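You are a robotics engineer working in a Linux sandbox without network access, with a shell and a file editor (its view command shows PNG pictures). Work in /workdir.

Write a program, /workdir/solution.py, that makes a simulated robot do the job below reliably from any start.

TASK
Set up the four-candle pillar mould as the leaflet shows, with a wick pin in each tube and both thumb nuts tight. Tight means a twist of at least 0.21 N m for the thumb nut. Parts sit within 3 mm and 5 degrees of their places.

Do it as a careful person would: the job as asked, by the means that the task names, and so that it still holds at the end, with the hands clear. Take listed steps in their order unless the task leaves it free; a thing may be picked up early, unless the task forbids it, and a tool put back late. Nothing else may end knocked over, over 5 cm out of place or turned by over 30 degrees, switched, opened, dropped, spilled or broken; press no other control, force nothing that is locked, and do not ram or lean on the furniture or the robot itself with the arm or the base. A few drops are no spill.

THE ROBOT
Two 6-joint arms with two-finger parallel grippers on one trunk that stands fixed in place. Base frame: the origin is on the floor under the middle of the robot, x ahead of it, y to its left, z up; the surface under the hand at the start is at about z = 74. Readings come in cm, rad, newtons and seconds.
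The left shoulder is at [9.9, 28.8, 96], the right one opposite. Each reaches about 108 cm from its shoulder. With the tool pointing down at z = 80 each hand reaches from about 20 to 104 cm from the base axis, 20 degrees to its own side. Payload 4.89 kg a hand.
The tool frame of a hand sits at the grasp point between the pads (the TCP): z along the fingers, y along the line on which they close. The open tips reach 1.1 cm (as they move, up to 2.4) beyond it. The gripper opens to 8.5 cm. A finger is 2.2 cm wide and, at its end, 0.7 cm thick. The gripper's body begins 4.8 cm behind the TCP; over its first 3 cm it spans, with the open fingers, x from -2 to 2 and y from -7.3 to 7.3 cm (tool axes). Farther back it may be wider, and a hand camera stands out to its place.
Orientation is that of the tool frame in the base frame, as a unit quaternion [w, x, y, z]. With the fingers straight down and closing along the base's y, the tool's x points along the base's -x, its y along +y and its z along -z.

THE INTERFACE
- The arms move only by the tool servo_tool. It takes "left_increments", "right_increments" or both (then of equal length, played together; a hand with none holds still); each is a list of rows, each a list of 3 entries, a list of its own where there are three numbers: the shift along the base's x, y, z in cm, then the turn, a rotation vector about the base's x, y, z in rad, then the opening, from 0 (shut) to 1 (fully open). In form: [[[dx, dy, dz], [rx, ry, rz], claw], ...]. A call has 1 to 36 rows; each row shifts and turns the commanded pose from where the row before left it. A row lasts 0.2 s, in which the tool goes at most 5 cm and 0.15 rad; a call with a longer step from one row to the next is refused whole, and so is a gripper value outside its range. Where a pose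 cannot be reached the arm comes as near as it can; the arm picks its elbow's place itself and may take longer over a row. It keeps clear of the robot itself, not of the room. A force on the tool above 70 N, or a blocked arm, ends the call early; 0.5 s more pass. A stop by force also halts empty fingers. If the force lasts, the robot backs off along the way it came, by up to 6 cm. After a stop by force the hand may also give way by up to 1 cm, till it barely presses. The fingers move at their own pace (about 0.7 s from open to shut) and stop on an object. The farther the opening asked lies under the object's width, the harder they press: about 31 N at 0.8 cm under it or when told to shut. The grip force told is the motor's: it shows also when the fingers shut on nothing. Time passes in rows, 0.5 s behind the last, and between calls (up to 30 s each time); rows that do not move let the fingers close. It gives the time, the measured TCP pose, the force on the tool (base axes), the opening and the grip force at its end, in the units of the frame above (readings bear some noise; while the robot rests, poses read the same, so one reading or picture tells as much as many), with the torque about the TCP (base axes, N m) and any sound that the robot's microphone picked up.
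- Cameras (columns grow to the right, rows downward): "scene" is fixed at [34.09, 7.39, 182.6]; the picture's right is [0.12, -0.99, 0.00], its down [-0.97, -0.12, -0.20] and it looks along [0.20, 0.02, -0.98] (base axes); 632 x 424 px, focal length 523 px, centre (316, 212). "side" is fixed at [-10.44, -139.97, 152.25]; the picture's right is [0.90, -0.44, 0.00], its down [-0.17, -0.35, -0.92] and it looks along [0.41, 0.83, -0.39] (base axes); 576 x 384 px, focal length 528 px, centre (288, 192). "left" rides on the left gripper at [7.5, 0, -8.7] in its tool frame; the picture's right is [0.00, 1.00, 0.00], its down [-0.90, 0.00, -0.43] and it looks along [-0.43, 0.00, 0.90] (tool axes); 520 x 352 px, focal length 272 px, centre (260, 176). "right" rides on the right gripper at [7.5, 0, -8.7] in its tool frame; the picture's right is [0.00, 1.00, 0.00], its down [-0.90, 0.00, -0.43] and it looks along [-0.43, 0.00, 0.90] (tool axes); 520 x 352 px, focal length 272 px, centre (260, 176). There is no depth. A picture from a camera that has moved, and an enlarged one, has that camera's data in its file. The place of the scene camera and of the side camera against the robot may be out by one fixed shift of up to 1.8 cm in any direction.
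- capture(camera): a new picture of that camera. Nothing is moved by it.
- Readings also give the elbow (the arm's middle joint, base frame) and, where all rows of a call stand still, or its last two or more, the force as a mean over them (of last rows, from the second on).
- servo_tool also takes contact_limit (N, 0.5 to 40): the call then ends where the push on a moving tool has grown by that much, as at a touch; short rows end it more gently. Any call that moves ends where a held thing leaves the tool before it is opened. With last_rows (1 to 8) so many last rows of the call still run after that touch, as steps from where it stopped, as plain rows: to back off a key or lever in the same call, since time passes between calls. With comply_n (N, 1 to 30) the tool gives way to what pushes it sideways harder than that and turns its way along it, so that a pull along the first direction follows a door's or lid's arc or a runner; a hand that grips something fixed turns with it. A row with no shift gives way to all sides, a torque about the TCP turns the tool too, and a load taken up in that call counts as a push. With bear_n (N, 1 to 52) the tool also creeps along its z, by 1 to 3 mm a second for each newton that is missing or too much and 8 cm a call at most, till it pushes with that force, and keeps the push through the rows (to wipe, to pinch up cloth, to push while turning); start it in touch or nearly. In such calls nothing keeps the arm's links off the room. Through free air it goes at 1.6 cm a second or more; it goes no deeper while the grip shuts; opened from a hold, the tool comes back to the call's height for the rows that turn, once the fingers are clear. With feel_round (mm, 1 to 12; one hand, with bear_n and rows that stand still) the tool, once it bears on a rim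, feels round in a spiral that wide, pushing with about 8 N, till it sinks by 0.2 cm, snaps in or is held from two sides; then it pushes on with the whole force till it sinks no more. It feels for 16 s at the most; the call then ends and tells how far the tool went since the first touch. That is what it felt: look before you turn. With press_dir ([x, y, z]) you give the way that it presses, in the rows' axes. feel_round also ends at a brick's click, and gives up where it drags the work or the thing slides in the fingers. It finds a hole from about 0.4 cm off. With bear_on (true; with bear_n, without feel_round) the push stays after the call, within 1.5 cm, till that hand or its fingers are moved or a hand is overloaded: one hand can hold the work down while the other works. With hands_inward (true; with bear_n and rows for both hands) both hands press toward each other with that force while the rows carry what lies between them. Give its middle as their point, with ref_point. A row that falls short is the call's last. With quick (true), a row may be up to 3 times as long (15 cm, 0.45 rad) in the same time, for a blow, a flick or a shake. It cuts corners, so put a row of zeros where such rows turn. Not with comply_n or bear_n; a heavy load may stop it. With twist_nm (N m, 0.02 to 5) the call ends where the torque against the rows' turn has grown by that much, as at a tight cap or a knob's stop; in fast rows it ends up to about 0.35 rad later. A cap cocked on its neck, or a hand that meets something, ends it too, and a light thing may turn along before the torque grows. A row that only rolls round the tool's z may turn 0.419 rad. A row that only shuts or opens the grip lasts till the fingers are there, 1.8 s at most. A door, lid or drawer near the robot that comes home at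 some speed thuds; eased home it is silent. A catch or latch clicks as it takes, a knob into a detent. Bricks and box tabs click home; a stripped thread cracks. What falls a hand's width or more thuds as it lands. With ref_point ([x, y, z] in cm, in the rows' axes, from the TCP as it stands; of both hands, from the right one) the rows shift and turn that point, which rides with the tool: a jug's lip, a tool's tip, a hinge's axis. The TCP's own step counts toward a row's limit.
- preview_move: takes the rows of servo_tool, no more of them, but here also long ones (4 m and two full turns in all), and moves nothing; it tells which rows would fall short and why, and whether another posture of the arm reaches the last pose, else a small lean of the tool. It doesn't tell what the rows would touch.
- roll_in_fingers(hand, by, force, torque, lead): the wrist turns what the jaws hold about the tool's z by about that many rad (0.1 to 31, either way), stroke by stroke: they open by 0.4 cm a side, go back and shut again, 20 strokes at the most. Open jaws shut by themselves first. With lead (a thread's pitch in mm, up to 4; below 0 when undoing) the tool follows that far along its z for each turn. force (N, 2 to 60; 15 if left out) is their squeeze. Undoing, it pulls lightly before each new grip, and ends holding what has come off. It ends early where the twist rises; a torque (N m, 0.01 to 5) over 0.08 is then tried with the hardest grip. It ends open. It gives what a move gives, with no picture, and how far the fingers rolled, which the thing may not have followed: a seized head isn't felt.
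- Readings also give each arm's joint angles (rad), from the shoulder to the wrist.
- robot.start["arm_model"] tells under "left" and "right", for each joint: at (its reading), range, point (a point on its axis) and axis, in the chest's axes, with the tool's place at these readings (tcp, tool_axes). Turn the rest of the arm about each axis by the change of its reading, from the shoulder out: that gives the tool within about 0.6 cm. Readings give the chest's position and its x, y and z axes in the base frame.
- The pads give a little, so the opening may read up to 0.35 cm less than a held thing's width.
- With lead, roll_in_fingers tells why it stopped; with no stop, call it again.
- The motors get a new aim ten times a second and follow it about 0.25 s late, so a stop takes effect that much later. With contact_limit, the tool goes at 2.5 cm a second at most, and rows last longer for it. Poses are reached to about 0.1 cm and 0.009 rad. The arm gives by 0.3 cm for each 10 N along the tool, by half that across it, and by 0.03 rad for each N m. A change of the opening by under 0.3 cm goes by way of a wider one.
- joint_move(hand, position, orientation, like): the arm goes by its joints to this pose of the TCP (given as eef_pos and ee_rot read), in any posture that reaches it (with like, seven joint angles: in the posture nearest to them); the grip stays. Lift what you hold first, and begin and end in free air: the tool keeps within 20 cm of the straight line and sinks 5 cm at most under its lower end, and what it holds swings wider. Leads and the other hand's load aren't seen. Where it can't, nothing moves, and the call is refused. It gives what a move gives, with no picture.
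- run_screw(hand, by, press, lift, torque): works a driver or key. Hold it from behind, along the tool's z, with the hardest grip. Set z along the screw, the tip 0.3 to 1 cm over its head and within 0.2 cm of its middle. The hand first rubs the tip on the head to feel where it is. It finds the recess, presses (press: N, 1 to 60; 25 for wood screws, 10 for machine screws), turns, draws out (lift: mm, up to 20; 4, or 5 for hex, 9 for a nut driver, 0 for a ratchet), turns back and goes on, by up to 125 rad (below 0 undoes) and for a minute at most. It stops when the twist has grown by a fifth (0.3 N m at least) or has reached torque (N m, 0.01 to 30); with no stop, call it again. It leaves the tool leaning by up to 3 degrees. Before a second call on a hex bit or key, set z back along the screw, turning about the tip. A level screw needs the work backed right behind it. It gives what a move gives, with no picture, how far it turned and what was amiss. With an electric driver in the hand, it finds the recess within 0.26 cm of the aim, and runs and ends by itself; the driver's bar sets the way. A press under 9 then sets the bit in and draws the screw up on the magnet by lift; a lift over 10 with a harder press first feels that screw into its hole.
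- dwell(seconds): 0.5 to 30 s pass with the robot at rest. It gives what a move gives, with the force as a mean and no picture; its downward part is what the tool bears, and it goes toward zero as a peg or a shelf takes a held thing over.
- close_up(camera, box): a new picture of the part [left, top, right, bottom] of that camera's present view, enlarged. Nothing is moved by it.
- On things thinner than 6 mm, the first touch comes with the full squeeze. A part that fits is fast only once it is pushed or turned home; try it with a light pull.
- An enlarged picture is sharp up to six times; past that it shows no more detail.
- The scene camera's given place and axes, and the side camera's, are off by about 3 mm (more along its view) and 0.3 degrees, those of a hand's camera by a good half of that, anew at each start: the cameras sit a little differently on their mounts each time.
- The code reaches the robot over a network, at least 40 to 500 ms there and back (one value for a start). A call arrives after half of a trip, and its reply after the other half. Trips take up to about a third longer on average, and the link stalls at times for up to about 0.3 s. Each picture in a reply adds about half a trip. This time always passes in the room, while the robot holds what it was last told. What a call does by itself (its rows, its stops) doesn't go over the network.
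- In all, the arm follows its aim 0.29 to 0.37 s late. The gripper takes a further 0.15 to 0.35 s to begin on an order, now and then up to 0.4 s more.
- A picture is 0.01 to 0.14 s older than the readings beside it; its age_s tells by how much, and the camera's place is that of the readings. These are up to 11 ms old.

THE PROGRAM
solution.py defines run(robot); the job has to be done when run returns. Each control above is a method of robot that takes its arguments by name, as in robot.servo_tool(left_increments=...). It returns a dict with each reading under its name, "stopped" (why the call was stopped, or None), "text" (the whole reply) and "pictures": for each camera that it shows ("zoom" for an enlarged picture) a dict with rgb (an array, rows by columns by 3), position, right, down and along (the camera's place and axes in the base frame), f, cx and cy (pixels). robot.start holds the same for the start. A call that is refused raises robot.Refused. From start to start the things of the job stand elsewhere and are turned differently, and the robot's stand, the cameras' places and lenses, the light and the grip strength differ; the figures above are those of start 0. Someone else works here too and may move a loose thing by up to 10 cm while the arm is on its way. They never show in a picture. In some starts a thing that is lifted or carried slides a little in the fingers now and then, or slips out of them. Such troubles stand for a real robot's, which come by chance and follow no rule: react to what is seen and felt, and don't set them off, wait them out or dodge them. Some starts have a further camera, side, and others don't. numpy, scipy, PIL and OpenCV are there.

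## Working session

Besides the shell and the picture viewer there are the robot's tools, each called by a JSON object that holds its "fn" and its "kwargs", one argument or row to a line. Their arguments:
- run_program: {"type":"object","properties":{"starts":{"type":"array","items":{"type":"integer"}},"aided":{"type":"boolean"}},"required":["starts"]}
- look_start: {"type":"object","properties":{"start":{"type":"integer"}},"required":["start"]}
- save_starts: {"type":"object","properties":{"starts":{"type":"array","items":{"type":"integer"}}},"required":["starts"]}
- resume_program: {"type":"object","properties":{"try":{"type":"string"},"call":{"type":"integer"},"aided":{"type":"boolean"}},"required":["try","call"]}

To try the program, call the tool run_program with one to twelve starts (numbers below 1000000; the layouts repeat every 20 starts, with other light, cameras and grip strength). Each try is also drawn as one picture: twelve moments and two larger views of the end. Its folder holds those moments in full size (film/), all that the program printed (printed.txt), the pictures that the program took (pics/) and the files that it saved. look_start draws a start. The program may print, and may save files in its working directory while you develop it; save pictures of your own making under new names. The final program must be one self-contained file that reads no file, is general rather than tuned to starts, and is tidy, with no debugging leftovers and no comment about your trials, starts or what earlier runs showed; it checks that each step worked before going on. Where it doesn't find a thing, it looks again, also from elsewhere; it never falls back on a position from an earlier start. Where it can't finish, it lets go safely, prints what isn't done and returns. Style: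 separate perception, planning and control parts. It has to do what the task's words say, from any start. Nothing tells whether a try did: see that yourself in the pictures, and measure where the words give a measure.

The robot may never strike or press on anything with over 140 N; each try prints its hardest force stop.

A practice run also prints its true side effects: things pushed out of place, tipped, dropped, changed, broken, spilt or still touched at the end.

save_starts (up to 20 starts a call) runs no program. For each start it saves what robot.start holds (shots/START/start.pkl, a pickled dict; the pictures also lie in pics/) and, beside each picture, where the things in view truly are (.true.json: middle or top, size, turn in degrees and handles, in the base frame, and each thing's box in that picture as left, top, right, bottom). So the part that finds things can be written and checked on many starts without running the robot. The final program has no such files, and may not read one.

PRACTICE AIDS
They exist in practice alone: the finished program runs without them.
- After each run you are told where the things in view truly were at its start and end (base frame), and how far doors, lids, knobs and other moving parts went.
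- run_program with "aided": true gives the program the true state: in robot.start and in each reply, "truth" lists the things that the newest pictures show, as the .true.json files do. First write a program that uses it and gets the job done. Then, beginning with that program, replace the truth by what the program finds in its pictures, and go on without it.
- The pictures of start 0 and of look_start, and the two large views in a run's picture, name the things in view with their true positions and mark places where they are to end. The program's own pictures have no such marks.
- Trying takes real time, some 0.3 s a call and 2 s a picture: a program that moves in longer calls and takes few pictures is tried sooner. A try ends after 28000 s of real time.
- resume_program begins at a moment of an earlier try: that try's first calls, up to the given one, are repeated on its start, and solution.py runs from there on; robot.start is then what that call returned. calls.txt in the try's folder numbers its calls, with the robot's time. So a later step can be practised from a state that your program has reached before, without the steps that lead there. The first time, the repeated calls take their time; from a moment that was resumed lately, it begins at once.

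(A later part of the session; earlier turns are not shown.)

```bash
cd /workdir/dev; cat src/c_*.py src/d_*.py
```

```text
# =============================================================================================
# Planning
# =============================================================================================

SAFE_LEVEL = STUD_TOP + 1.9
ARM_LENGTH, ARM_OFFSET, WRIST_LENGTH, TOOL_LENGTH, HOUSING = 83.7, 13.4, 10.0, 24.2, 6.5
YAWS = np.radians(np.arange(-120, 121, 15))
TILTS = np.radians(np.arange(-60, 61, 7.5))


# ---- reach and paths ------------------------------------------------------------------------

def spare_reach(shoulder, pose):
    """How far a pose is from where the arm is stretched out, or nears the other, parked hand."""
    x, y, _ = pose.position
    wrist = pose.position - TOOL_LENGTH * pose.axis - shoulder
    out = np.sqrt(max(wrist[:2] @ wrist[:2] - ARM_OFFSET ** 2, 0))
    lean = np.arctan2(pose.axis[:2] @ unit(wrist[:2]), -pose.axis[2])
    stretch = np.hypot(out - WRIST_LENGTH * np.cos(lean), wrist[2] - WRIST_LENGTH * np.sin(lean))
    return min(ARM_LENGTH - stretch, np.sign(shoulder[1]) * y + 0.6 * x - 8)


def within_reach(shoulder, pose, spare=1.5):
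    """The pose, drawn toward the shoulder as far as the arm needs."""
    for _ in range(3):
        lack = max(spare - spare_reach(shoulder, pose), 0)
        pose = pose.shifted(lack * unit((shoulder - pose.position) * [1, 1, 0]))
    return pose


def parking_pose(shoulder, base):
    return Pose.of_tool([40, np.clip(base.position[1] + 44 * np.sign(shoulder[1]), -50, 45), 112])


def viewpoint(target, distance, yaw=0.0, tilt=0.0, off_axis=0.15):
    """The pose from which the camera has the target in the part of its view above the fingers."""
    pose = Pose.of_tool(np.zeros(3), yaw, tilt)
    sight = CAMERA_AXES @ [0, -np.sin(off_axis), np.cos(off_axis)]
    return pose.shifted(target - pose.world(CAMERA_AT + distance * sight))


def aloft(pose, held=None):
    """The pose straight above or below, at which the hand and its load pass over everything."""
    lowest = tip_height(pose, 0) - 0.3
    if held:
        lowest = min(lowest, held.carried_by(pose).lowest)
    return pose.shifted((SAFE_LEVEL - lowest) * UP)


def beside(pose, base, coming_from):
    """A stop next to the base, so that a part passes over no more of the mould than it has to."""
    back = unit(np.cross(base.axes[:, 0], UP) * np.sign(base.axes[1, 0]))
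    return pose.shifted((9 if (coming_from - base.position) @ back > 5 else -15) * back)


def poses_between(start, goal, shares, winding=0.0):
    """Poses on the straight way; winding is the whole turns in the start's yaw."""
    angles = start.tool_angles + [winding, 0, 0]
    return [Pose.of_tool(start.position + s * (goal.position - start.position),
                         *(angles + s * (goal.tool_angles - angles))) for s in shares]


def rows_through(poses, opening):
    return [[(b.position - a.position).tolist(),
             Rotation.from_matrix(b.axes @ a.axes.T).as_rotvec().tolist(), opening]
            for a, b in zip(poses, poses[1:])]


def path_rows(start, goal, opening, stride, winding=0.0):
    """Rows along a straight line, starting and ending gently."""
    turn = np.abs(goal.tool_angles - start.tool_angles - [winding, 0, 0]).sum()
    steps = max(np.linalg.norm(goal.position - start.position) / stride, turn / 0.14)
    ease = [0.3, 0.7] if steps > 1.5 else [0.5] if steps > 0.4 else []
    weights = ease + [1.0] * int(np.ceil(max(steps - 2 * sum(ease), 0 if ease else 1))) + ease[::-1]
    shares = np.r_[0, np.cumsum(weights)] / sum(weights)
    return rows_through(poses_between(start, goal, shares, winding), opening)


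# ---- room round the hand --------------------------------------------------------------------

def clearance(pose, boxes, obstacles):
    """The least distance, up to 2 cm, from the obstacles to these boxes of the gripper."""
    points = pose.local(obstacles)
    near = points[((points > boxes[:, 0].min(0) - 2) & (points < boxes[:, 1].max(0) + 2)).all(axis=1)]
    outside = np.maximum(boxes[:, None, 0] - near, near - boxes[:, None, 1])
    distance = np.linalg.norm(np.maximum(outside, 0), axis=2) + np.minimum(outside.max(axis=2), 0)
    return float(distance.min(initial=2))


def clears_table(pose):
    return pose.world(BODY_CORNERS)[:, 2].min() > TABLE + 2.2


def wrist_housings(shoulder, pose):
    """The middles of the three housings between the gripper and the forearm."""
    first = pose.position - TOOL_LENGTH * pose.axis
    outward, radial = np.sign(shoulder[1]), (first - shoulder) * [1, 1, 0]
    swing = np.arcsin(min(ARM_OFFSET / np.linalg.norm(radial), 1))
    ahead = Rotation.from_rotvec(outward * swing * UP).apply(unit(radial))
    lean = np.arctan2(pose.axis @ ahead, -pose.axis[2])
    second = first - WRIST_LENGTH * (np.cos(lean) * ahead + np.sin(lean) * UP)
    return np.array([first, second, second + 12.7 * outward * np.cross(UP, ahead)])


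def arm_room(shoulder, pose, base, obstacles):
    """How much room a leaning hand leaves: in the arm's reach, and round its wrist.

    The leaflet leans back from behind the parts, and a wall stands left of the table.
    """
    housings = wrist_housings(shoulder, pose)
    x, y, z = (housings - base.position).T
    apart = np.linalg.norm(housings[:, None] - obstacles, axis=2).min()
    free = min(apart, z.min(), ((z - x + 19) / np.sqrt(2)).min(), 72 - y.max()) - HOUSING - 1
    return min(free, spare_reach(shoulder, pose) - 1, spare_reach(shoulder, aloft(pose)) - 1)


# ---- taking a part --------------------------------------------------------------------------

@dataclass
class Grasp:
    part: Part
    pose: Pose
    width: float
    gap: float
    room: float
    merit: float = 0.0


def yaws_along(heading):
    """The yaws within the wrist's range at which the jaws close across this direction."""
    return [yaw for yaw in (wrapped(heading), wrapped(heading + np.pi)) if abs(yaw) < 2.1]


def plan_grasp(part, obstacles):
    """The way to take a standing part from above that leaves the most room round the gripper."""
    kind = part.kind
    centre = part.at(kind.tips + tip_reach(kind.width))
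    grasps = []
    for yaw, margin in product(yaws_along(part.heading) if kind is TROUGH else YAWS[1:-1], (1.8, 0.9)):
        pose, gap = Pose.of_tool(centre, yaw), kind.width + margin
        room = clearance(pose, gripper_boxes(gap), obstacles)
        grasps.append(Grasp(part, pose, kind.width, gap, room,
                            min(room, 1.2) + 0.4 * margin - 0.1 * abs(yaw)))
    return max(grasps, key=lambda grasp: grasp.merit)


def stray_poses(part):
    """Poses at which the pads have a fair bite of a fallen part, each with its width and that bite."""
    floor = part.lowest + 0.2
    yaws = YAWS if abs(part.axis[2]) > 0.96 else yaws_along(np.arctan2(part.axis[1], part.axis[0]))
    for (low, high, width), yaw, tilt, depth in product(part.kind.stretches, yaws, TILTS, (0.85, 0.35)):
        pose = Pose.of_tool(np.zeros(3), yaw, tilt)
        pose = pose.shifted(part.at((low + high) / 2) - pose.world((tip_reach(width) - depth) * UP))
        pose = pose.shifted(max(floor - tip_height(pose, width), 0) * UP)
        x, _, z = pose.local([part.at(height) for height in np.linspace(low, high, 11)]).T
        bite = np.mean((np.abs(x) < 1.0) & (z < tip_reach(width) - 0.15)) * max((high - low) / 1.2, 1)
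        if bite > 0.5 and clears_table(pose) and clearance(pose, BODY_BOXES, part.surface()) > 0.5:
            yield pose, width, 2 * min(bite, 1) + 0.8 * min(tip_reach(width) - z.mean(), 1)


def plan_rescues(part, bench, shoulders):
    """Ways to take a fallen part, with the hand for each; first those that get it most upright."""
    obstacles = bench.obstacles(part)
    obstacles = obstacles[obstacles[:, 2] > part.lowest + 0.25]
    ways = [part, part.flipped()] if part.kind.reversible else [part]
    options, slants = [], {}
    for way in (way for way in ways if len(ways) == 1 or way.axis[2] > -0.5):
        for pose, width, hold in stray_poses(way):
            held, tilt = in_fingers(way, pose), pose.tool_angles[1]
            key = (round(held.slant, 2), *np.round(held.position, 1), np.sign(held.axis[0]))
            if key not in slants:
                slants[key] = min([slant for slant, _ in resting_tilts(held, width)]
                                  + [0.5 if upside_down(held) else np.pi])
            arm_rooms = {side: arm_room(shoulder, pose, bench.base, obstacles)
                         for side, shoulder in shoulders.items()}
            for margin in (2.4, 1.0):
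                room = clearance(pose, gripper_boxes(width + margin), obstacles)
                for side, other in arm_rooms.items():
                    least = min(room, other)
                    merit = (2 * min(least, 0.8) - 20 * (least < 0.1) - 2 * max(slants[key], 0.1) + hold
                             + 0.3 * margin - 0.5 * tilt ** 2 - 0.1 * abs(pose.tool_angles[0])
                             + 0.02 * min(other, 10))
                    options.append((side, Grasp(way, pose, width, width + margin, least, merit)))
    return sorted(options, key=lambda option: -option[1].merit)


def in_fingers(part, pose):
    """A part in the tool frame once the jaws have shut: they centre it and turn it along the pads."""
    held = part.relative_to(pose)
    if part.kind is TROUGH:
        held = held.turned(-wrapped(2 * held.heading) / 2 * UP, held.position)
    gripped = held.at((1.5 * UP - held.position) @ held.axis)
    return held.aimed(unit(held.axis * [1, 0, 1]), gripped).shifted([0, -gripped[1], 0])


def in_the_way(grasp, bench):
    """The loose part that leaves this grasp no room, if there is one."""
    others = [part for part in bench.loose if flat_distance(part.middle, grasp.part.middle) > 0.1]
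    rooms = [clearance(grasp.pose, gripper_boxes(grasp.gap), part.surface()) for part in others]
    return others[int(np.argmin(rooms))] if min(rooms, default=1) < 0.1 else None


# ---- passing a part from hand to hand -------------------------------------------------------

def upside_down(held):
    """Whether a part is held by its underside, so that one hand alone can't stand it up."""
    return held.kind in (SEAL, NUT) and held.axis[2] > 0.87


def plan_handover(held, shoulder, base):
    """The poses of the giving and the taking hand: they lean together, with their jaws crosswise."""
    inward, lean = -np.sign(shoulder[1]), 3 * np.pi / 8
    giving = Pose.of_tool([base.position[0] - 12, 0, SAFE_LEVEL + 7], roll=inward * lean)
    part = held.carried_by(giving)
    giving = giving.turned(rotation_between(part.axis, giving.axis), part.waist)
    taking = Pose.of_tool(part.waist, inward * np.pi / 2, lean)
    return giving, taking.drawn_back(tip_reach(2 * held.kind.radius) - 0.9)


# ---- setting a part down on the table -------------------------------------------------------

def touching_table(held, gap, spot, yaw, tilt):
    """The pose at which the held part, or else a finger tip, meets the table at this spot."""
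    pose = Pose.of_tool(np.zeros(3), yaw, tilt)
    part = held.carried_by(pose)
    return pose.shifted(np.r_[spot[:2] - part.middle[:2], TABLE - min(part.lowest, tip_height(pose, gap))])


def resting_tilts(held, gap):
    """The tilts at which a held part can be let go on its end or its side; the most upright first.

    Each comes with how far the part is then from standing.
    """
    options = []
    for tilt in TILTS:
        pose = touching_table(held, gap, np.zeros(3), 0, tilt)
        slant = held.carried_by(pose).slant
        askew = wrapped(4 * slant) / 4
        if clears_table(pose) and abs(askew) <= held.kind.lean:
            options.append((slant if held.kind in (SEAL, NUT) else slant - askew + abs(askew), tilt))
    return sorted(options)


def plan_set_down(held, gap, bench, shoulder, here):
    """Poses at which to leave the held part in the open, near the base and to this spot; best first."""
    obstacles = bench.obstacles()
    footprints = cKDTree(obstacles[:, :2])
    spots = bench.base.position + [[x, y, 0] for x in range(-17, 15, 2) for y in range(-34, 35, 2)]
    spots = sorted(spots, key=lambda spot: 0.04 * flat_distance(spot, here)
                   - min(footprints.query(spot[:2])[0], 9))[:90:3]
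    options = []
    for (slant, tilt), spot, yaw in product(resting_tilts(held, gap)[:2], spots, YAWS[::2]):
        pose = touching_table(held, gap, spot, yaw, tilt)
        part = held.carried_by(pose)
        space = footprints.query(part.surface()[:, :2])[0].min()
        room = min(arm_room(shoulder, pose, bench.base, obstacles), space - 1)
        if slant > held.kind.lean:
            toward_top = np.sign(part.axis @ [np.cos(yaw), np.sin(yaw), 0])
            next_grasp = Pose.of_tool(part.middle + UP, yaw, 0.8 * toward_top)
            room = min(room, max(arm_room(shoulder, next_grasp, bench.base, obstacles), 0.4))
        if room > 0:
            room = min(room, clearance(pose, gripper_boxes(gap + 1.3), obstacles))
            options.append((2 * min(room, 2) + 0.5 * min(space, 7) - 6 * slant - 0.1 * abs(yaw)
                            - 0.04 * flat_distance(spot, here), room, pose))
    return [pose for _, room, pose in sorted(options, key=lambda option: -option[0]) if room > 0.3]


# ---- putting a part home --------------------------------------------------------------------

def plan_setting(held, target, yaw):
    """The pose of the TCP, near this yaw, that brings a held part onto its target."""
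    pose = Pose.of_tool(np.zeros(3), yaw)
    pose = pose.turned(rotation_between(held.carried_by(pose).axis, UP), pose.position)
    if held.kind is TROUGH:
        error = wrapped(2 * (target.heading - held.carried_by(pose).heading)) / 2
        pose = pose.turned(error * UP, pose.position)
    return pose.shifted(target.position - held.carried_by(pose).position)


def setting_yaw(kind, target, base, present_yaw):
    """The jaws close across the base, clear of the studs, with the camera toward the nearer end.

    A pin is so thin that the camera can stay toward the robot, where it sees the whole base.
    A nut is set on with the wrist wound back, ready to turn it.
    """
    if kind is PIN:
        across = min(yaws_along(base.heading + np.pi / 2), key=abs)
        return across + 0.08 * (target.position - base.position)[1]
    if kind is NUT:
        return 1.3
    if kind is TROUGH:
        return min(yaws_along(base.heading), key=lambda yaw: abs(yaw - present_yaw))
    outward = target.position - base.position
    return max(yaws_along(base.heading), key=lambda yaw: Pose.of_tool(UP, yaw).axes[:, 0] @ outward)


@dataclass
class Move:
    side: str
    grasp: Grasp
    place: float
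    spare: float
    merit: float


def choose_move(bench, parts, shoulders, active):
    """Which hand takes which of these parts where: the place that is hardest to serve comes first.

    If the move's spare reach is below zero, no hand reaches both the part and the place.
    """
    kind = parts[0].kind
    grasps = [plan_grasp(part, bench.obstacles(part)) for part in parts]

    def best_for(place):
        target = seated(kind, place, bench.base)
        moves = []
        for grasp, (side, shoulder) in product(grasps, shoulders.items()):
            held = in_fingers(grasp.part, grasp.pose)
            above = aloft(plan_setting(held, target, grasp.pose.tool_angles[0]), held)
            to_part = spare_reach(shoulder, grasp.pose) - 0.7
            spare = min(to_part, spare_reach(shoulder, above) - 0.7, 7)
            merit = (spare + 3 * min(grasp.room, 1) + 2 * grasp.part.score + (side == active)
                     - 20 * (spare < 0) - 40 * (to_part < 0) - 10 * (grasp.room < 0.1))
            moves.append(Move(side, grasp, place, spare, merit))
        return max(moves, key=lambda move: move.merit)

    return min(map(best_for, bench.open_places(kind)), key=lambda move: move.spare)


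# =============================================================================================
# Control
# =============================================================================================

STILL = [0.0, 0.0, 0.0]
TOUCH = 4.0
THREAD_PITCH_MM = 1.25
SNUG, TIGHT = 0.1, 0.33


class Setback(Exception):
    """A step didn't work; it can be begun again."""


class OutOfReach(Setback):
    """The arm stopped short of where it was sent."""


class Impasse(Exception):
    """The job can't go on."""


class Arm:
    """One arm with its gripper and camera."""

    def __init__(self, robot, side):
        self.robot, self.side = robot, side
        self.reading = robot.start
        self.opening = min(self.gap / FULL_GAP, 1.0)
        self.mount = np.zeros(6)
        self.held = None
        self.shoulder = np.add(robot.start["chest position"], robot.start["arm_model"][side]["point"][0])

    @property
    def pose(self):
        w, x, y, z = self.reading[f"{self.side}_ee_rot"]
        return Pose(np.array(self.reading[f"{self.side}_eef_pos"], float),
                    Rotation.from_quat([x, y, z, w]).as_matrix())

    @property
    def winding(self):
        """The whole turns of the wrist that the pose's yaw doesn't tell."""
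        joints = self.reading[f"{self.side}_joint angles"]
        yaw = np.sign(self.shoulder[1]) * (joints[-1] - joints[0])
        return 2 * np.pi * round((yaw - self.pose.tool_angles[0]) / (2 * np.pi))

    @property
    def gap(self):
        return float(self.reading[f"{self.side}_finger_gap"])

    @property
    def load(self):
        """The held part where it now is."""
        return self.held.carried_by(self.pose)

    def grips(self, kind):
        return self.gap > max(kind.width - 0.5, 0.12)

    def look(self):
        picture = self.robot.capture(camera=self.side)["pictures"][self.side]
        return View(picture, self.gap, self.mount)

    def can_reach(self, goal):
        """Whether the arm gets to the pose above this one, and down to it."""
        poses = poses_between(self.pose, aloft(goal, self.held), np.linspace(0, 1, 4), self.winding)
        rows = rows_through(poses + [goal], self.opening)
        return "every row is in reach" in self.robot.preview_move(**{f"{self.side}_increments": rows})

    def servo(self, rows, **options):
        self.reading = self.robot.servo_tool(**{f"{self.side}_increments": rows}, **options)
        stopped = self.reading["stopped"] or ""
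        if self.held and "left the tool" in stopped:
            self.reading = self.robot.dwell(seconds=1.0)
        if self.held and not self.grips(self.held.kind):
            name, self.held = self.held.kind.name, None
            raise Setback(f"the {name} slipped out of the fingers")
        if self.held and "left the tool" in stopped:
            raise Setback(f"the {self.held.kind.name} slid in the fingers")
        if not stopped and "out of reach" in self.reading["text"]:
            raise OutOfReach(f"the {self.side} arm fell short")
        return bool(stopped)

    def play(self, rows, **options):
        """Runs the rows and comes to rest. Tells whether something stopped them."""
        rows = rows + [[STILL, STILL, self.opening]] * 2
        return any(self.servo(rows[first:first + 36], **options) for first in range(0, len(rows), 36))

    def move(self, goal, gap=None, stride=4.5, **options):
        if gap is not None:
            self.opening = min(gap / FULL_GAP, 1.0)
        return self.play(path_rows(self.pose, goal, self.opening, stride, self.winding), **options)

    def travel(self, goal, gap=None):
        """Rises above everything, if it isn't there yet, and goes to a pose up there."""
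        above = aloft(self.pose, self.held)
        low = above.position[2] > self.pose.position[2] + 0.6
        if (low and self.move(within_reach(self.shoulder, above, 0.7), stride=3.0)
                or self.move(within_reach(self.shoulder, goal, 0.7), gap)):
            raise Setback("the arm was stopped on its way")

    def feel_to(self, goal, stride=0.45, force=TOUCH):
        """Goes slowly, ready to stop at a touch. Tells whether it touched."""
        return self.move(goal, stride=stride, contact_limit=force)

    def settle(self, goal, tolerance, slant=0.015):
        """Closes in on a pose nearby by small corrections."""
        for _ in range(5):
            pose = self.pose
            point = self.held.position if self.held else np.zeros(3)
            miss = goal.world(point) - pose.world(point)
            turn = Rotation.from_matrix(goal.axes @ pose.axes.T).as_rotvec()
            if np.linalg.norm(turn) < slant:
                if np.hypot(*miss[:2]) < tolerance and abs(miss[2]) < 0.2:
                    return
                turn = np.zeros(3)
            gain = 1.0 if np.linalg.norm(miss) > 0.4 else 0.7
            if self.feel_to(pose.turned(gain * turn, pose.world(point)).shifted(gain * miss)):
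                return

    def feel_round(self):
        """Bears lightly on a rim and feels round till the held part sinks."""
        self.servo([[STILL, STILL, self.opening]] * 2, bear_n=5, feel_round=4)

    def spin(self, angle):
        """Turns the held part about its own axis while bearing lightly on it."""
        count = int(np.ceil(angle / 0.14))
        self.play([[STILL, (self.pose.axis * angle / count).tolist(), self.opening]] * count,
                  bear_n=4, ref_point=(self.load.position - self.pose.position).tolist())

    def roll(self, angle, torque):
        """Runs a nut along its thread. Gives the angle rolled, and whether the torque was reached."""
        rolled = 0.0
        for _ in range(4):
            self.reading = self.robot.roll_in_fingers(hand=self.side, by=angle - rolled, torque=torque,
                                                      lead=np.sign(angle) * THREAD_PITCH_MM)
            self.opening = self.gap / FULL_GAP
            rolled += np.sign(angle) * abs(self.reading["fingers rolled"])
            stopped = self.reading["stopped"] or ""
            if "nothing" in stopped:
                raise Setback("the thumb nut left the fingers")
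            if stopped or abs(rolled) > abs(angle) - 1:
                break
        return abs(rolled), "torque asked for" in stopped

    def set_jaws(self, gap):
        self.opening = min(gap / FULL_GAP, 1.0)
        self.servo([[STILL, STILL, self.opening]])

    def release(self):
        self.held = None
        self.set_jaws(self.gap + 1.3)
```

```bash
cd /workdir/dev; cat src/e_*.py; cat mk.sh; cat hook.py trace.py exp.py
```

```text
class Job:
    """The steps of the leaflet, each of them checked."""

    def __init__(self, robot):
        self.robot = robot
        self.arms = {side: Arm(robot, side) for side in ("right", "left")}
        self.shoulders = {side: arm.shoulder for side, arm in self.arms.items()}
        self.arm = self.arms["right"]
        self.bench = None
        self.focus = None
        self.tight = False

    # ---- taking turns and looking round -----------------------------------------------------

    def other(self, side):
        return self.arms["left" if side == "right" else "right"]

    def park(self, arm):
        pose = parking_pose(arm.shoulder, self.bench.base)
        if arm.pose.axis[2] > -0.45:
            arm.move(arm.pose.drawn_back(10), stride=2.0)
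        if np.linalg.norm(arm.pose.position - pose.position) > 3:
            arm.travel(pose, FULL_GAP)

    def use(self, side):
        """Gives the work to this hand, with the other one out of the way."""
        self.park(self.other(side))
        self.arm = self.arms[side]

    def use_hand_for(self, poses, spare):
        """Changes hands if the one at work has too little reach to spare and the other has more."""
        self.use(max(self.arms, key=lambda side: 0.1 * (side == self.arm.side) + min(
            [spare] + [spare_reach(self.shoulders[side], pose) for pose in poses])))

    def look_from(self, pose):
        arm = self.arm
        pose = pose.at_height(max(pose.position[2], aloft(pose, arm.held).position[2]))
        with suppress(OutOfReach):
            arm.travel(within_reach(arm.shoulder, pose, 3.0), None if arm.held else FULL_GAP)
        return arm.look()

    def first_look(self):
        """Finds the base with the right hand's camera."""
        views = (self.look_from(viewpoint(np.array([x, y, TABLE]), 47, 0, 0.1, 0.25))
                 for x, y in ((66, -10), (76, -25), (58, -20), (76, -5)))
        start = View(self.robot.start["pictures"]["right"], self.arm.gap)
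        for view in chain([start], views):
            base = find_plate(view, BASE, view.open_view)
            if base.score > 0.6:
                return base
        raise Impasse("the base is nowhere to be seen")

    def survey(self):
        """Both cameras look at the base from several sides, to learn their mounts, and at the parts."""
        self.bench = bench = Bench(self.first_look())
        of_base, of_table = {}, {}
        for side, outward in (("right", -1), ("left", 1)):
            self.use(side)
            centre = bench.base.at(BASE_TOP - TABLE)
            of_table[side] = [self.look_from(viewpoint(centre + [-8, 33 * outward, 0], 47, 0, 0.1, 0.25))]
            of_base[side] = [self.look_from(viewpoint(centre + [-2, 5 * outward, 0], 46, 0, 0.1, 0.2))]
            of_base[side] += [self.look_from(viewpoint(centre, distance, yaw * outward, tilt))
                              for yaw, tilt, distance in ((1.4, 0.15, 36), (0, 0, 28), (-1.4, 0.15, 36))]
        mounts, bench.base, _ = calibrate(of_base, bench.base)
        for side, mount in mounts.items():
            self.arms[side].mount = mount
            for view in of_table[side] + of_base[side][:2]:
                view.remount(mount)
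                bench.take_in(view)
        self.focus = bench.base.position

    def look_at_base(self):
        """Looks at the base from above, and seeks it anew if it isn't where it was."""
        bench = self.bench
        for distance, yaw in ((38, 0), (48, 0.8), (48, -0.8)):
            view = self.look_from(viewpoint(bench.base.position, distance, yaw, 0, 0.22))
            if bench.follow_base(view, self.arm.held):
                return view
            before, bench.base = bench.base, find_plate(view, BASE, view.open_view)
            if abs(wrapped(bench.base.heading - before.heading)) > np.pi / 2:
                bench.base = bench.base.turned(np.pi * UP, bench.base.position)
            if flat_distance(bench.base.position, before.position) < 15 and bench.follow_base(view, self.arm.held):
                return view
            bench.base = before
        raise Impasse("the base is nowhere to be seen")

    def check_base(self, view):
        """Tells whether the base is where it was; if not, it is found again."""
        unmoved = self.bench.follow_base(view, self.arm.held)
        if not unmoved:
            self.look_at_base()
        return unmoved

    def look_round(self, spot, kind, closer=False):
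        """Looks at a spot from three sides for a part of this kind, standing or fallen."""
        bench, views = self.bench, []
        target = np.r_[spot[:2], max(spot[2], TABLE + 1.5)]
        poses = [viewpoint(target, 32, yaw, -0.2) for yaw in (0, 2.0, -2.0)]
        self.use_hand_for(poses, 3)
        for pose in poses:
            views.append(self.look_from(pose))
            bench.take_in(views[-1])
            if kind is not NUT:
                bench.take_in_home(views[-1], kind)
            if not bench.lacks(kind):
                return
        while kind is not TROUGH and bench.lacks(kind):
            part = find_stray(views, kind, bench.assembly() + bench.loose, target)
            if part is None:
                return
            if not closer and np.linalg.norm(part.middle - target) > 8:
                return self.look_round(part.middle, kind, closer=True)
            bench.loose.append(part)

    def search(self, kind):
        """Looks for the missing parts of a kind: where something went wrong, then all over the table."""
        bench = self.bench
        view = self.look_at_base()
        bench.take_in(view)
        if kind is not NUT:
            bench.take_in_home(view, kind)
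        spots = [np.r_[self.focus[:2], TABLE]]
        for grid in (product((-12, 8), (-45, -15, 15, 45)), product((-16, 2, 16), (-55, -28, 0, 28, 55))):
            spots += sorted((bench.base.position + [x, y, 0] for x, y in grid),
                            key=lambda spot: flat_distance(spot, self.focus))
        for spot in spots:
            if not bench.lacks(kind):
                return
            self.look_round(spot, kind)
        if bench.lacks(kind):
            raise Impasse(f"a {kind.name} is nowhere to be found")

    # ---- taking a part and setting it aside -------------------------------------------------

    def take(self, grasp):
        """Goes down round a part, ready to stop at a touch, and shuts the fingers on it."""
        arm, kind = self.arm, grasp.part.kind
        arm.travel(aloft(grasp.pose), grasp.gap)
        if arm.feel_to(grasp.pose.shifted(0.1 * UP)):
            if arm.pose.position[2] > grasp.pose.position[2] + 0.35:
                self.bench.bumps.append(tip_points(arm.pose, grasp.gap))
                raise Setback(f"the fingers met something on their way to the {kind.name}")
            arm.move(arm.pose.shifted(0.2 * UP))
        else:
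            arm.settle(grasp.pose, 0.15)
        arm.set_jaws(0)
        if not arm.grips(kind) or arm.gap > grasp.width + 0.4:
            arm.set_jaws(grasp.gap)
            raise Setback(f"the fingers missed the {kind.name}")
        arm.held = in_fingers(grasp.part, arm.pose)
        self.bench.bumps.clear()

    def pick(self, grasp):
        """Takes a standing part, after a close look at it."""
        arm, bench, part, kind = self.arm, self.bench, grasp.part, grasp.part.kind
        if not part.stray:
            arm.travel(aloft(grasp.pose), FULL_GAP)
            seen = [other for other in bench.take_in(arm.look())
                    if other.kind is kind and flat_distance(other.middle, part.middle) < 1.8]
            bench.forget(part)
            if not seen:
                raise Setback(f"the {kind.name} isn't where it was")
            part = seen[0]
        bench.forget(part)
        self.take(plan_grasp(part, bench.obstacles()))
        if kind in SEEN_IN_HAND and locate_held(arm.look(), arm.held, 0.05).score < 0.25:
            arm.release()
            raise Setback(f"the {kind.name} sits wrongly in the fingers")

    def draw_out(self, height):
        """Lifts the held part, but lets it go if it is stuck."""
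        arm, name = self.arm, self.arm.held.kind.name
        if arm.feel_to(arm.pose.shifted(height * UP), force=12):
            arm.release()
            raise Setback(f"the {name} is stuck")

    def hand_over(self):
        """Passes the held part to the other hand, which takes it from its top."""
        giver, taker, kind = self.arm, self.other(self.arm.side), self.arm.held.kind
        giving, taking = plan_handover(giver.held, giver.shoulder, self.bench.base)
        giver.travel(giving)
        taker.travel(taking.drawn_back(8), FULL_GAP)
        if taker.feel_to(taking):
            raise Setback("the hands touched each other")
        taker.settle(taking, 0.15)
        taker.set_jaws(0)
        if not taker.grips(kind):
            taker.set_jaws(FULL_GAP)
            raise Setback(f"the other hand missed the {kind.name}")
        taker.held, giver.held, self.arm = in_fingers(giver.load, taker.pose), None, taker
        giver.set_jaws(FULL_GAP)
        self.park(giver)

    def set_down(self):
        """Leaves the held part in the open, as upright as the grip allows."""
        arm, name = self.arm, self.arm.held.kind.name
        arm.travel(aloft(arm.pose, arm.held))
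        poses = plan_set_down(arm.held, arm.gap, self.bench, arm.shoulder, arm.pose.position)
        pose = next(filter(arm.can_reach, poses[:30]), None)
        if pose is None:
            raise Impasse(f"there is no room to set the {name} down")
        arm.travel(aloft(pose, arm.held))
        if arm.feel_to(pose.shifted(0.8 * UP)) and arm.pose.position[2] > pose.position[2] + 1.5:
            self.bench.take_in(self.look_from(aloft(arm.pose, arm.held)))
            raise Setback(f"the {name} met something on its way to the table")
        arm.feel_to(pose.shifted(-0.8 * UP), 0.15, 3)
        self.focus = arm.load.middle
        arm.release()
        self.bench.take_in(self.look_from(viewpoint(np.r_[self.focus[:2], TABLE], 32)))

    def move_aside(self, part):
        """Takes a part as it stands or lies and sets it down in the open."""
        bench = self.bench
        if part.stands_on_table:
            grasp = plan_grasp(part, bench.obstacles(part))
            self.use_hand_for([grasp.pose], 20)
            self.pick(grasp)
        else:
            options = plan_rescues(part, bench, self.shoulders)
            bench.forget(part)
            if not options:
                raise Setback(f"the fingers can't get at the {part.kind.name}")
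            side, grasp = options[0]
            blocker = in_the_way(grasp, bench)
            if blocker and blocker.stands_on_table:
                return self.move_aside(blocker)
            self.use(side)
            self.arm.travel(aloft(Pose.of_tool(self.arm.pose.position)))
            grasps = [grasp for hand, grasp in options if hand == side and grasp.room > -0.3][:30]
            grasp = next((grasp for grasp in grasps if self.arm.can_reach(grasp.pose)), None)
            if grasp is None:
                raise Setback(f"the fingers can't get at the {part.kind.name}")
            self.take(grasp)
            self.draw_out(2.5)
            if upside_down(self.arm.held):
                self.hand_over()
        self.set_down()

    # ---- putting a part home ----------------------------------------------------------------

    def check_hold(self, view):
        """Takes note if the part has slid in the fingers. A pin is so long that any slant counts."""
        arm = self.arm
        if arm.held.kind in SEEN_IN_HAND:
            seen = locate_held(view, arm.held, 0.05)
            if seen.score > 0.4 and (seen.kind is PIN or np.linalg.norm(seen.middle - arm.held.middle) > 0.35):
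                arm.held = seen

    def lower(self, pose_at):
        """Lowers the held part from just over its place. Tells whether it went home."""
        arm, kind = self.arm, self.arm.held.kind
        end = pose_at(kind.seat - 0.3)
        end = end.at_height(max(end.position[2], PIN_TOP - PALM + 0.7))
        legs = [(pose_at(kind.entry - 0.7), 0.15), (end.shifted(UP), 0.3), (end, 0.15)]
        touched = any(arm.feel_to(goal, stride, 3) for goal, stride in legs
                      if goal.position[2] < arm.pose.position[2] - 0.1)
        if kind is NUT:
            return touched and self.start_thread()
        if touched and arm.load.position[2] > kind.seat + 0.3:
            if kind.entry == STUD_TOP:
                arm.feel_round()
            elif arm.load.position[2] < kind.entry - 0.45:
                arm.feel_to(arm.pose.at_height(end.position[2]), 0.12, 12)
        return not touched or arm.load.position[2] < kind.seat + 0.4

    def start_thread(self):
        """Turns the held nut onto its stud. Tells whether a light pull then finds it fast."""
        arm = self.arm
        if arm.load.position[2] > NUT.entry - 0.3:
            arm.feel_round()
        arm.spin(3.0)
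        return arm.feel_to(arm.pose.shifted(0.5 * UP), 0.1, 3)

    def insert(self, place):
        """Brings the held part to its place, starting over where it catches."""
        arm, bench, kind = self.arm, self.bench, self.arm.held.kind
        yaw = setting_yaw(kind, seated(kind, place, bench.base), bench.base, arm.pose.tool_angles[0])
        for nudge in ((0, 0), (0, 0), (0.12, 0.08), (-0.12, -0.08)):
            def pose_at(z):
                target = seated(kind, place, bench.base).at_height(z).shifted(np.r_[nudge, 0])
                return plan_setting(arm.held, target, yaw)

            arm.travel(beside(aloft(pose_at(kind.entry), arm.held), bench.base, arm.pose.position))
            view = arm.look()
            self.check_hold(view)
            self.check_base(view)
            arm.travel(aloft(pose_at(kind.entry), arm.held))
            if not arm.feel_to(pose_at(kind.entry + 0.7)):
                if not self.check_base(arm.look()):
                    continue
                arm.settle(pose_at(kind.entry + 0.6), 0.15 if kind is SEAL else 0.07,
                           0.005 if kind is TROUGH else 0.015)
                if self.lower(pose_at):
                    return
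            self.draw_out(max(kind.entry - arm.load.position[2], 0) + 0.7)
        raise Setback(f"the {kind.name} won't go home")

    def inspect(self, kind, place):
        """Looks at a place from above. Tells whether a part of this kind is home there."""
        bench = self.bench
        for yaw in (0, 0.9):
            view = self.look_from(aloft(Pose.of_tool(seated(kind, place, bench.base).position, yaw)))
            if self.check_base(view) and sits_home(view, seated(kind, place, bench.base)):
                bench.home.add((kind, place))
                bench.take_in(view)
                return True
        return False

    def fit(self, move):
        kind = move.grasp.part.kind
        self.use(move.side)
        self.pick(move.grasp)
        self.insert(move.place)
        if kind is NUT:
            self.arm.held = None
            self.arm.roll(25, SNUG)
            self.bench.home.add((kind, move.place))
        else:
            self.arm.release()
            if not self.inspect(kind, move.place):
                raise Setback(f"the {kind.name} isn't seen at its place")

    def advance(self, kind):
        """Makes the next move toward having all parts of a kind home."""
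        bench = self.bench
        self.use(self.arm.side)
        if self.arm.held:
            return self.set_down()
        if bench.lacks(kind):
            self.search(kind)
        if not bench.open_places(kind):
            return None
        strays = [part for part in bench.loose_of(kind) if part.stray]
        if strays and not strays[0].stands_on_table:
            return self.move_aside(strays[0])
        move = choose_move(bench, strays[:1] or bench.loose_of(kind), self.shoulders, self.arm.side)
        blocker = in_the_way(move.grasp, bench)
        if blocker or move.spare < 0:
            return self.move_aside(blocker or move.grasp.part)
        return self.fit(move)

    # ---- tightening -------------------------------------------------------------------------

    def reach_for_nut(self, place):
        """Sets the open fingers round a nut that is on its thread."""
        def pose():
            return Pose.of_tool(seated(NUT, place, self.bench.base).at(0.6 + tip_reach(NUT.width)))

        self.use_hand_for([aloft(pose())], 2)
        self.check_base(self.look_from(aloft(pose())))
        self.arm.travel(aloft(pose()), NUT.width + 1.6)
        if self.arm.feel_to(pose()):
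            raise Setback("the fingers met something on their way to a thumb nut")
        self.arm.settle(pose(), 0.07)

    def run_nut(self, place, torque):
        """Turns a nut on till it takes this torque. Gives the angle that it needed."""
        self.reach_for_nut(place)
        rolled, reached = self.arm.roll(30, torque)
        if not reached:
            raise Setback("a thumb nut didn't come tight")
        return rolled

    def tighten(self):
        """Tightens the nuts by turns: one that is run down alone tips the trough over the outer tube."""
        first, second = sorted(STUDS, key=lambda place: flat_distance(
            seated(NUT, place, self.bench.base).position, self.arm.pose.position))
        if self.run_nut(first, SNUG) > 1:
            self.arm.roll(-2.5, TIGHT)
        for visit, place in enumerate((second, first) * 4):
            if self.run_nut(place, TIGHT) < 0.5 and visit >= 2:
                break
        for kind, place in ((NUT, second), (NUT, first), (TROUGH, 0.0)):
            if not self.inspect(kind, place):
                raise Setback(f"the {kind.name} isn't seen at its seat")
        self.tight = True

    # ---- the whole job ----------------------------------------------------------------------

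    def persist(self, step, done, tries):
        """Repeats a step till its aim is reached, starting afresh after each setback."""
        for _ in range(tries):
            if done():
                return
            try:
                step()
            except (Setback, self.robot.Refused) as setback:
                print(f"Trying again: {setback}.")
                self.focus = self.arm.pose.position
        if not done():
            raise Impasse("too many steps went wrong")

    def work(self):
        self.persist(self.survey, lambda: self.focus is not None, 3)
        for kind in LEAFLET_ORDER:
            self.persist(lambda: self.advance(kind), lambda: not self.bench.open_places(kind),
                         len(kind.places) + 14)
        self.persist(self.tighten, lambda: self.tight, 3)

    def leave(self):
        """Sets down what is still in the hand, and draws both hands back."""
        for step in (lambda: self.use(self.arm.side), lambda: self.arm.held and self.set_down(),
                     lambda: self.park(self.arm)):
            try:
                step()
            except (Setback, Impasse, self.robot.Refused) as trouble:
                print(f"While leaving off: {trouble}.")

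    def not_done(self):
        counts = {kind: len(self.bench.open_places(kind) if self.bench else kind.places)
                  for kind in LEAFLET_ORDER}
        return ([f"{count} x {kind.name}" for kind, count in counts.items() if count]
                + ([] if self.tight else ["tightening the thumb nuts"]))


def run(robot):
    job = Job(robot)
    try:
        job.work()
    except Impasse as impasse:
        print(f"Stopping: {impasse}. Not done: {', '.join(job.not_done())}.")
    if job.bench:
        job.leave()
#!/bin/bash
# mk.sh exp | dev | final
cd /workdir
case $1 in
 exp) cat dev/src/[a-e]_*.py dev/hook.py dev/trace.py dev/exp.py > solution.py;;
 dev) cat dev/src/[a-e]_*.py dev/hook.py dev/trace.py > solution.py;;
 final) cat dev/src/[a-e]_*.py > solution.py;;
esac
python3 -c "import ast;ast.parse(open('solution.py').read())"; date


# ---- development hooks ----
import pickle as _pk, time as _tm
_LOG=[]; _T0=_tm.time()
def log(*a): print(*a,file=open("log.txt","a"))
def keep(tag,**d):
    _pk.dump(dict(tag=tag,**d),open('rec.pkl','ab'))
class _Spy:
    def __init__(s,robot): s._r=robot; s.start=robot.start; s.Refused=robot.Refused; s.n=0; s.last=robot.start
    def __getattr__(s,name):
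        f=getattr(s._r,name)
        def g(**k):
            r=f(**k); s.n+=1; s.last=r if name!='preview_move' else s.last
            d={a:b for a,b in r.items() if a!='pictures'}
            pics={c:dict(p,rgb=cv2.imencode('.png',p['rgb'])[1].tobytes()) for c,p in (r.get('pictures') or {}).items()}
            keep('call',n=s.n,name=name,args=k,reply=d,pics=pics)
            extra=[l for l in r['text'].split('\n') if not l.startswith(('left_','right_','chest','t:','left joints','right joints','stops so far','truth'))]
            if name not in('capture','close_up','preview_move') and (any('changed by as much' not in l for l in extra+[r['stopped']] if l)): log(f"   [{s.n} t={r.get('t')}] {name}",r['stopped'] and r['stopped'][:70],[l[:400] for l in extra if l!=r['stopped'] and 'changed by as much' not in l])
            return r
        return g
import sys as _sys, traceback as _tb
_S={}
def _f(a,n=2): return '['+' '.join(f'{x:.{n}f}' for x in np.ravel(a))+']'
def _dump(p): return p and (p.kind.name,p.position,p.axes,p.score)
def _wrap(cls,name):
    def deco(g):
        f=getattr(cls,name); setattr(cls,name,lambda self,*a,**k:g(f,self,*a,**k))
    return deco
def _now():
    _S['t']=_S['r'].last.get('t') or _S.get('t'); return f"[{_S['r'].n} {_S['t']}]"
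@_wrap(Arm,'look')
def _(f,s):
    v=f(s); j=_S['job']; b=j.bench; _S['truth']=_S['r'].last.get('truth',[])
    fr=_sys._getframe(2); label=fr.f_code.co_name
    if label=='look_from': label=fr.f_back.f_code.co_name
    keep('view',label=label,n=_S['r'].n,h=s.side,gap=s.gap,mount=s.mount,held=_dump(s.held),base=b and _dump(b.base),home=b and [(k.name,p) for k,p in b.home],loose=b and [_dump(p) for p in b.loose])
    return v
@_wrap(Arm,'feel_to')
def _(f,s,goal,*a,**k):
    r=f(s,goal,*a,**k)
    if r: log('     touch',_now(),'tcp',_f(s.pose.position),'goal z %.2f'%goal.position[2],'foot',s.held and _f(_S['job'].bench.base.local(s.load.position)+[0,0,74]),'F',s.reading[s.side+'_ft_force'],a)
    return r
def _true(kind,p):
    T=[x for x in _S.get('truth',[]) if kind.name[-4:] in x['name']]
    if not T: return ''
    x=min(T,key=lambda x:np.linalg.norm(p-x['centre'])); return f" true {x['centre']} tilt {x.get('tilt')}"
@_wrap(Job,'take')
def _(f,s,g):
    p=g.part; log(_now(),'TAKE',p.kind.name,s.arm.side,_f(p.middle,1),'%.2f'%p.score,'stray'*p.stray,'ang',_f(np.degrees(g.pose.tool_angles[:2]),0),'room %.2f gap %.1f'%(g.room,g.gap),_true(p.kind,p.middle)); f(s,g)
    log('     got gap',s.arm.gap,'N',s.arm.reading[s.arm.side+'_grasp_force'],'held',_f(s.arm.held.position),_f(s.arm.held.axis))
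@_wrap(Job,'hand_over')
def _(f,s):
    f(s); log('     HANDED',_now(),s.arm.side,s.arm.gap,_f(s.arm.held.waist),_f(s.arm.held.axis))
@_wrap(Job,'set_down')
def _(f,s):
    k=s.arm.held.kind; f(s); log('     SETDOWN',_now(),_f(s.focus,1),_true(k,s.focus))
@_wrap(Arm,'release')
def _(f,s):
    if s.load.lowest<TABLE+1.5 and s.held.kind is not PIN or s.pose.axis[2]>-.9: log('     release ang',_f(np.degrees(s.pose.tool_angles[:2]),0),'slant %.0f low %.2f'%(np.degrees(s.load.slant),s.load.lowest))
    f(s)
@_wrap(Job,'look_round')
def _(f,s,spot,kind,**k):
    log('   round',_now(),kind.name,_f(spot,1),k); f(s,spot,kind,**k)
@_wrap(Arm,'can_reach')
def _(f,s,g):
    r=f(s,g)
    if not r: log('     no reach',_f(g.position,1),_f(np.degrees(g.tool_angles[:2]),0))
    return r
for _n in ('feel_round','spin'):
    def _g(f,s,*a,_n=_n):
        f(s,*a); log('    ',_n,_now(),'foot',_f(_S['job'].bench.base.local(s.load.position)+[0,0,74]),'F',s.reading[s.side+'_ft_force'])
    _wrap(Arm,_n)(_g)
@_wrap(Arm,'roll')
def _(f,s,*a):
    r=f(s,*a); log('     ROLL',_now(),a,r,_f(s.pose.position)); return r
@_wrap(Job,'inspect')
def _(f,s,kind,place):
    r=f(s,kind,place); p=seated(kind,place,s.bench.base).middle; log('     inspect',r,_f(p,1),_true(kind,p)); return r
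_fs=find_stray
def find_stray(views,kind,known,centre):
    keep('stray',n=_S['r'].n,kind=kind.name,known=[_dump(p) for p in known],centre=centre)
    p=_fs(views,kind,known,centre); log('     stray',_now(),p and (_f(p.middle),_f(p.axis),'%.2f'%p.score,_true(kind,p.middle))); return p
@_wrap(Job,'insert')
def _(f,s,place):
    f(s,place); log('     IN',_now(),place,'foot',_f(s.bench.base.local(s.arm.load.position)+[0,0,74]))
_lh=locate_held
def locate_held(view,held,*a,**k):
    r=_lh(view,held,*a,**k); T=[x for x in _S['r'].last.get('truth',[]) if held.kind.name[-4:] in x['name']]
    t=''
    if T:
        x=min(T,key=lambda x:np.linalg.norm(view.tool.world(held.middle)-x['centre'])); t=f" true mid {_f(view.tool.local(x['centre']))} tilt {x.get('tilt')}"
    if r.score<0.5 or np.linalg.norm(r.middle-held.middle)>0.22: log('     hold',_now(),'mid',_f(r.middle),'axis',_f(r.axis[:2],3),'%.2f'%r.score,t)
    return r
@_wrap(Bench,'follow_base')
def _(f,s,view,held=None):
    b=s.base; r=f(s,view,held)
    if not r or flat_distance(b.position,s.base.position)>0.05: log('     base',_now(),r,_f(s.base.position[:2]-b.position[:2]),'%.4f %.2f'%(s.base.heading-b.heading,s.base.score))
    return r
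@_wrap(Job,'survey')
def _(f,s):
    f(s); log(_now(),'survey',_f(s.bench.base.position),[len(s.bench.loose_of(k)) for k in LEAFLET_ORDER],[_f(a.mount,3) for a in s.arms.values()])
def print(*a,_p=print,**k):
    _p(*a,**k)
    if not k: _p('##',_now(),*a,file=open('log.txt','a'))
_init=Job.__init__
def _i(s,robot): _init(s,robot); _S['job']=s
Job.__init__=_i
_run=run
def run(robot):
    _S['r']=_Spy(robot)
    try: _run(_S['r'])
    except BaseException: log(_tb.format_exc()); raise
    finally: log('END',_now(),'real %.0f'%(_tm.time()-_T0))
EXTRA=False
def _recover(j,kind):
    b=j.bench
    def step():
        j.use(j.arm.side)
        if j.arm.held: return j.set_down()
        if b.lacks(kind): j.search(kind)
        for p in b.loose_of(kind):
            if p.stray and not p.stands_on_table: return j.move_aside(p)
    try: j.persist(step,lambda:not j.arm.held and not b.lacks(kind) and all(p.stands_on_table for p in b.loose_of(kind)),3)
    except Impasse as e: print(e); return False
    log('RECOVERED',kind.name,_now()); return True
_BUD={}
@_wrap(Arm,'servo')
def _(f,s,rows,**o):
    if s.held and not o and len(rows)>7 and _BUD.get(s.held.kind,0)>0 and s.pose.axis[2]<-.97 and np.random.rand()<.4:
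        _BUD[s.held.kind]-=1; i=np.random.randint(0,len(rows)-2); rows=[list(r) for r in rows]+[[STILL,STILL,0]]*8
        rows=[[r[0],r[1],min(1,(s.gap+2.2)/8.5) if i<=k<i+4 else 0] for k,r in enumerate(rows[:36])]
        log('INJECT',s.held.kind.name,i,len(rows))
    return f(s,rows,**o)
@_wrap(Job,'advance')
def _(f,j,kind):
    if _BUD and _tm.time()-_T0>3300: raise Impasse('time')
    return f(j,kind)
_work=Job.work
def _w(j):
    x=j.robot.start['right_eef_pos'][0]; np.random.seed(int(x*10)+1)
    if abs(x-54.5)<0.06: _BUD.update({PIN:3,SEAL:3,TUBE:2,TROUGH:1,SPACER:1,NUT:1})
    if abs(x-55.78)<0.06:
        j.survey(); b=j.bench
        for kind in (SEAL,NUT):
            m=choose_move(b,b.loose_of(kind),j.shoulders,j.arm.side); j.use(m.side); j.pick(m.grasp)
            j.arm.held=j.arm.held.reversed()
            try: j.hand_over(); j.set_down()
            except Setback as e: print(e)
            _recover(j,kind)
        _BUD.update({PIN:2,SEAL:2,TUBE:2,TROUGH:1,SPACER:1,NUT:1})
    _work(j)
Job.work=_w
```

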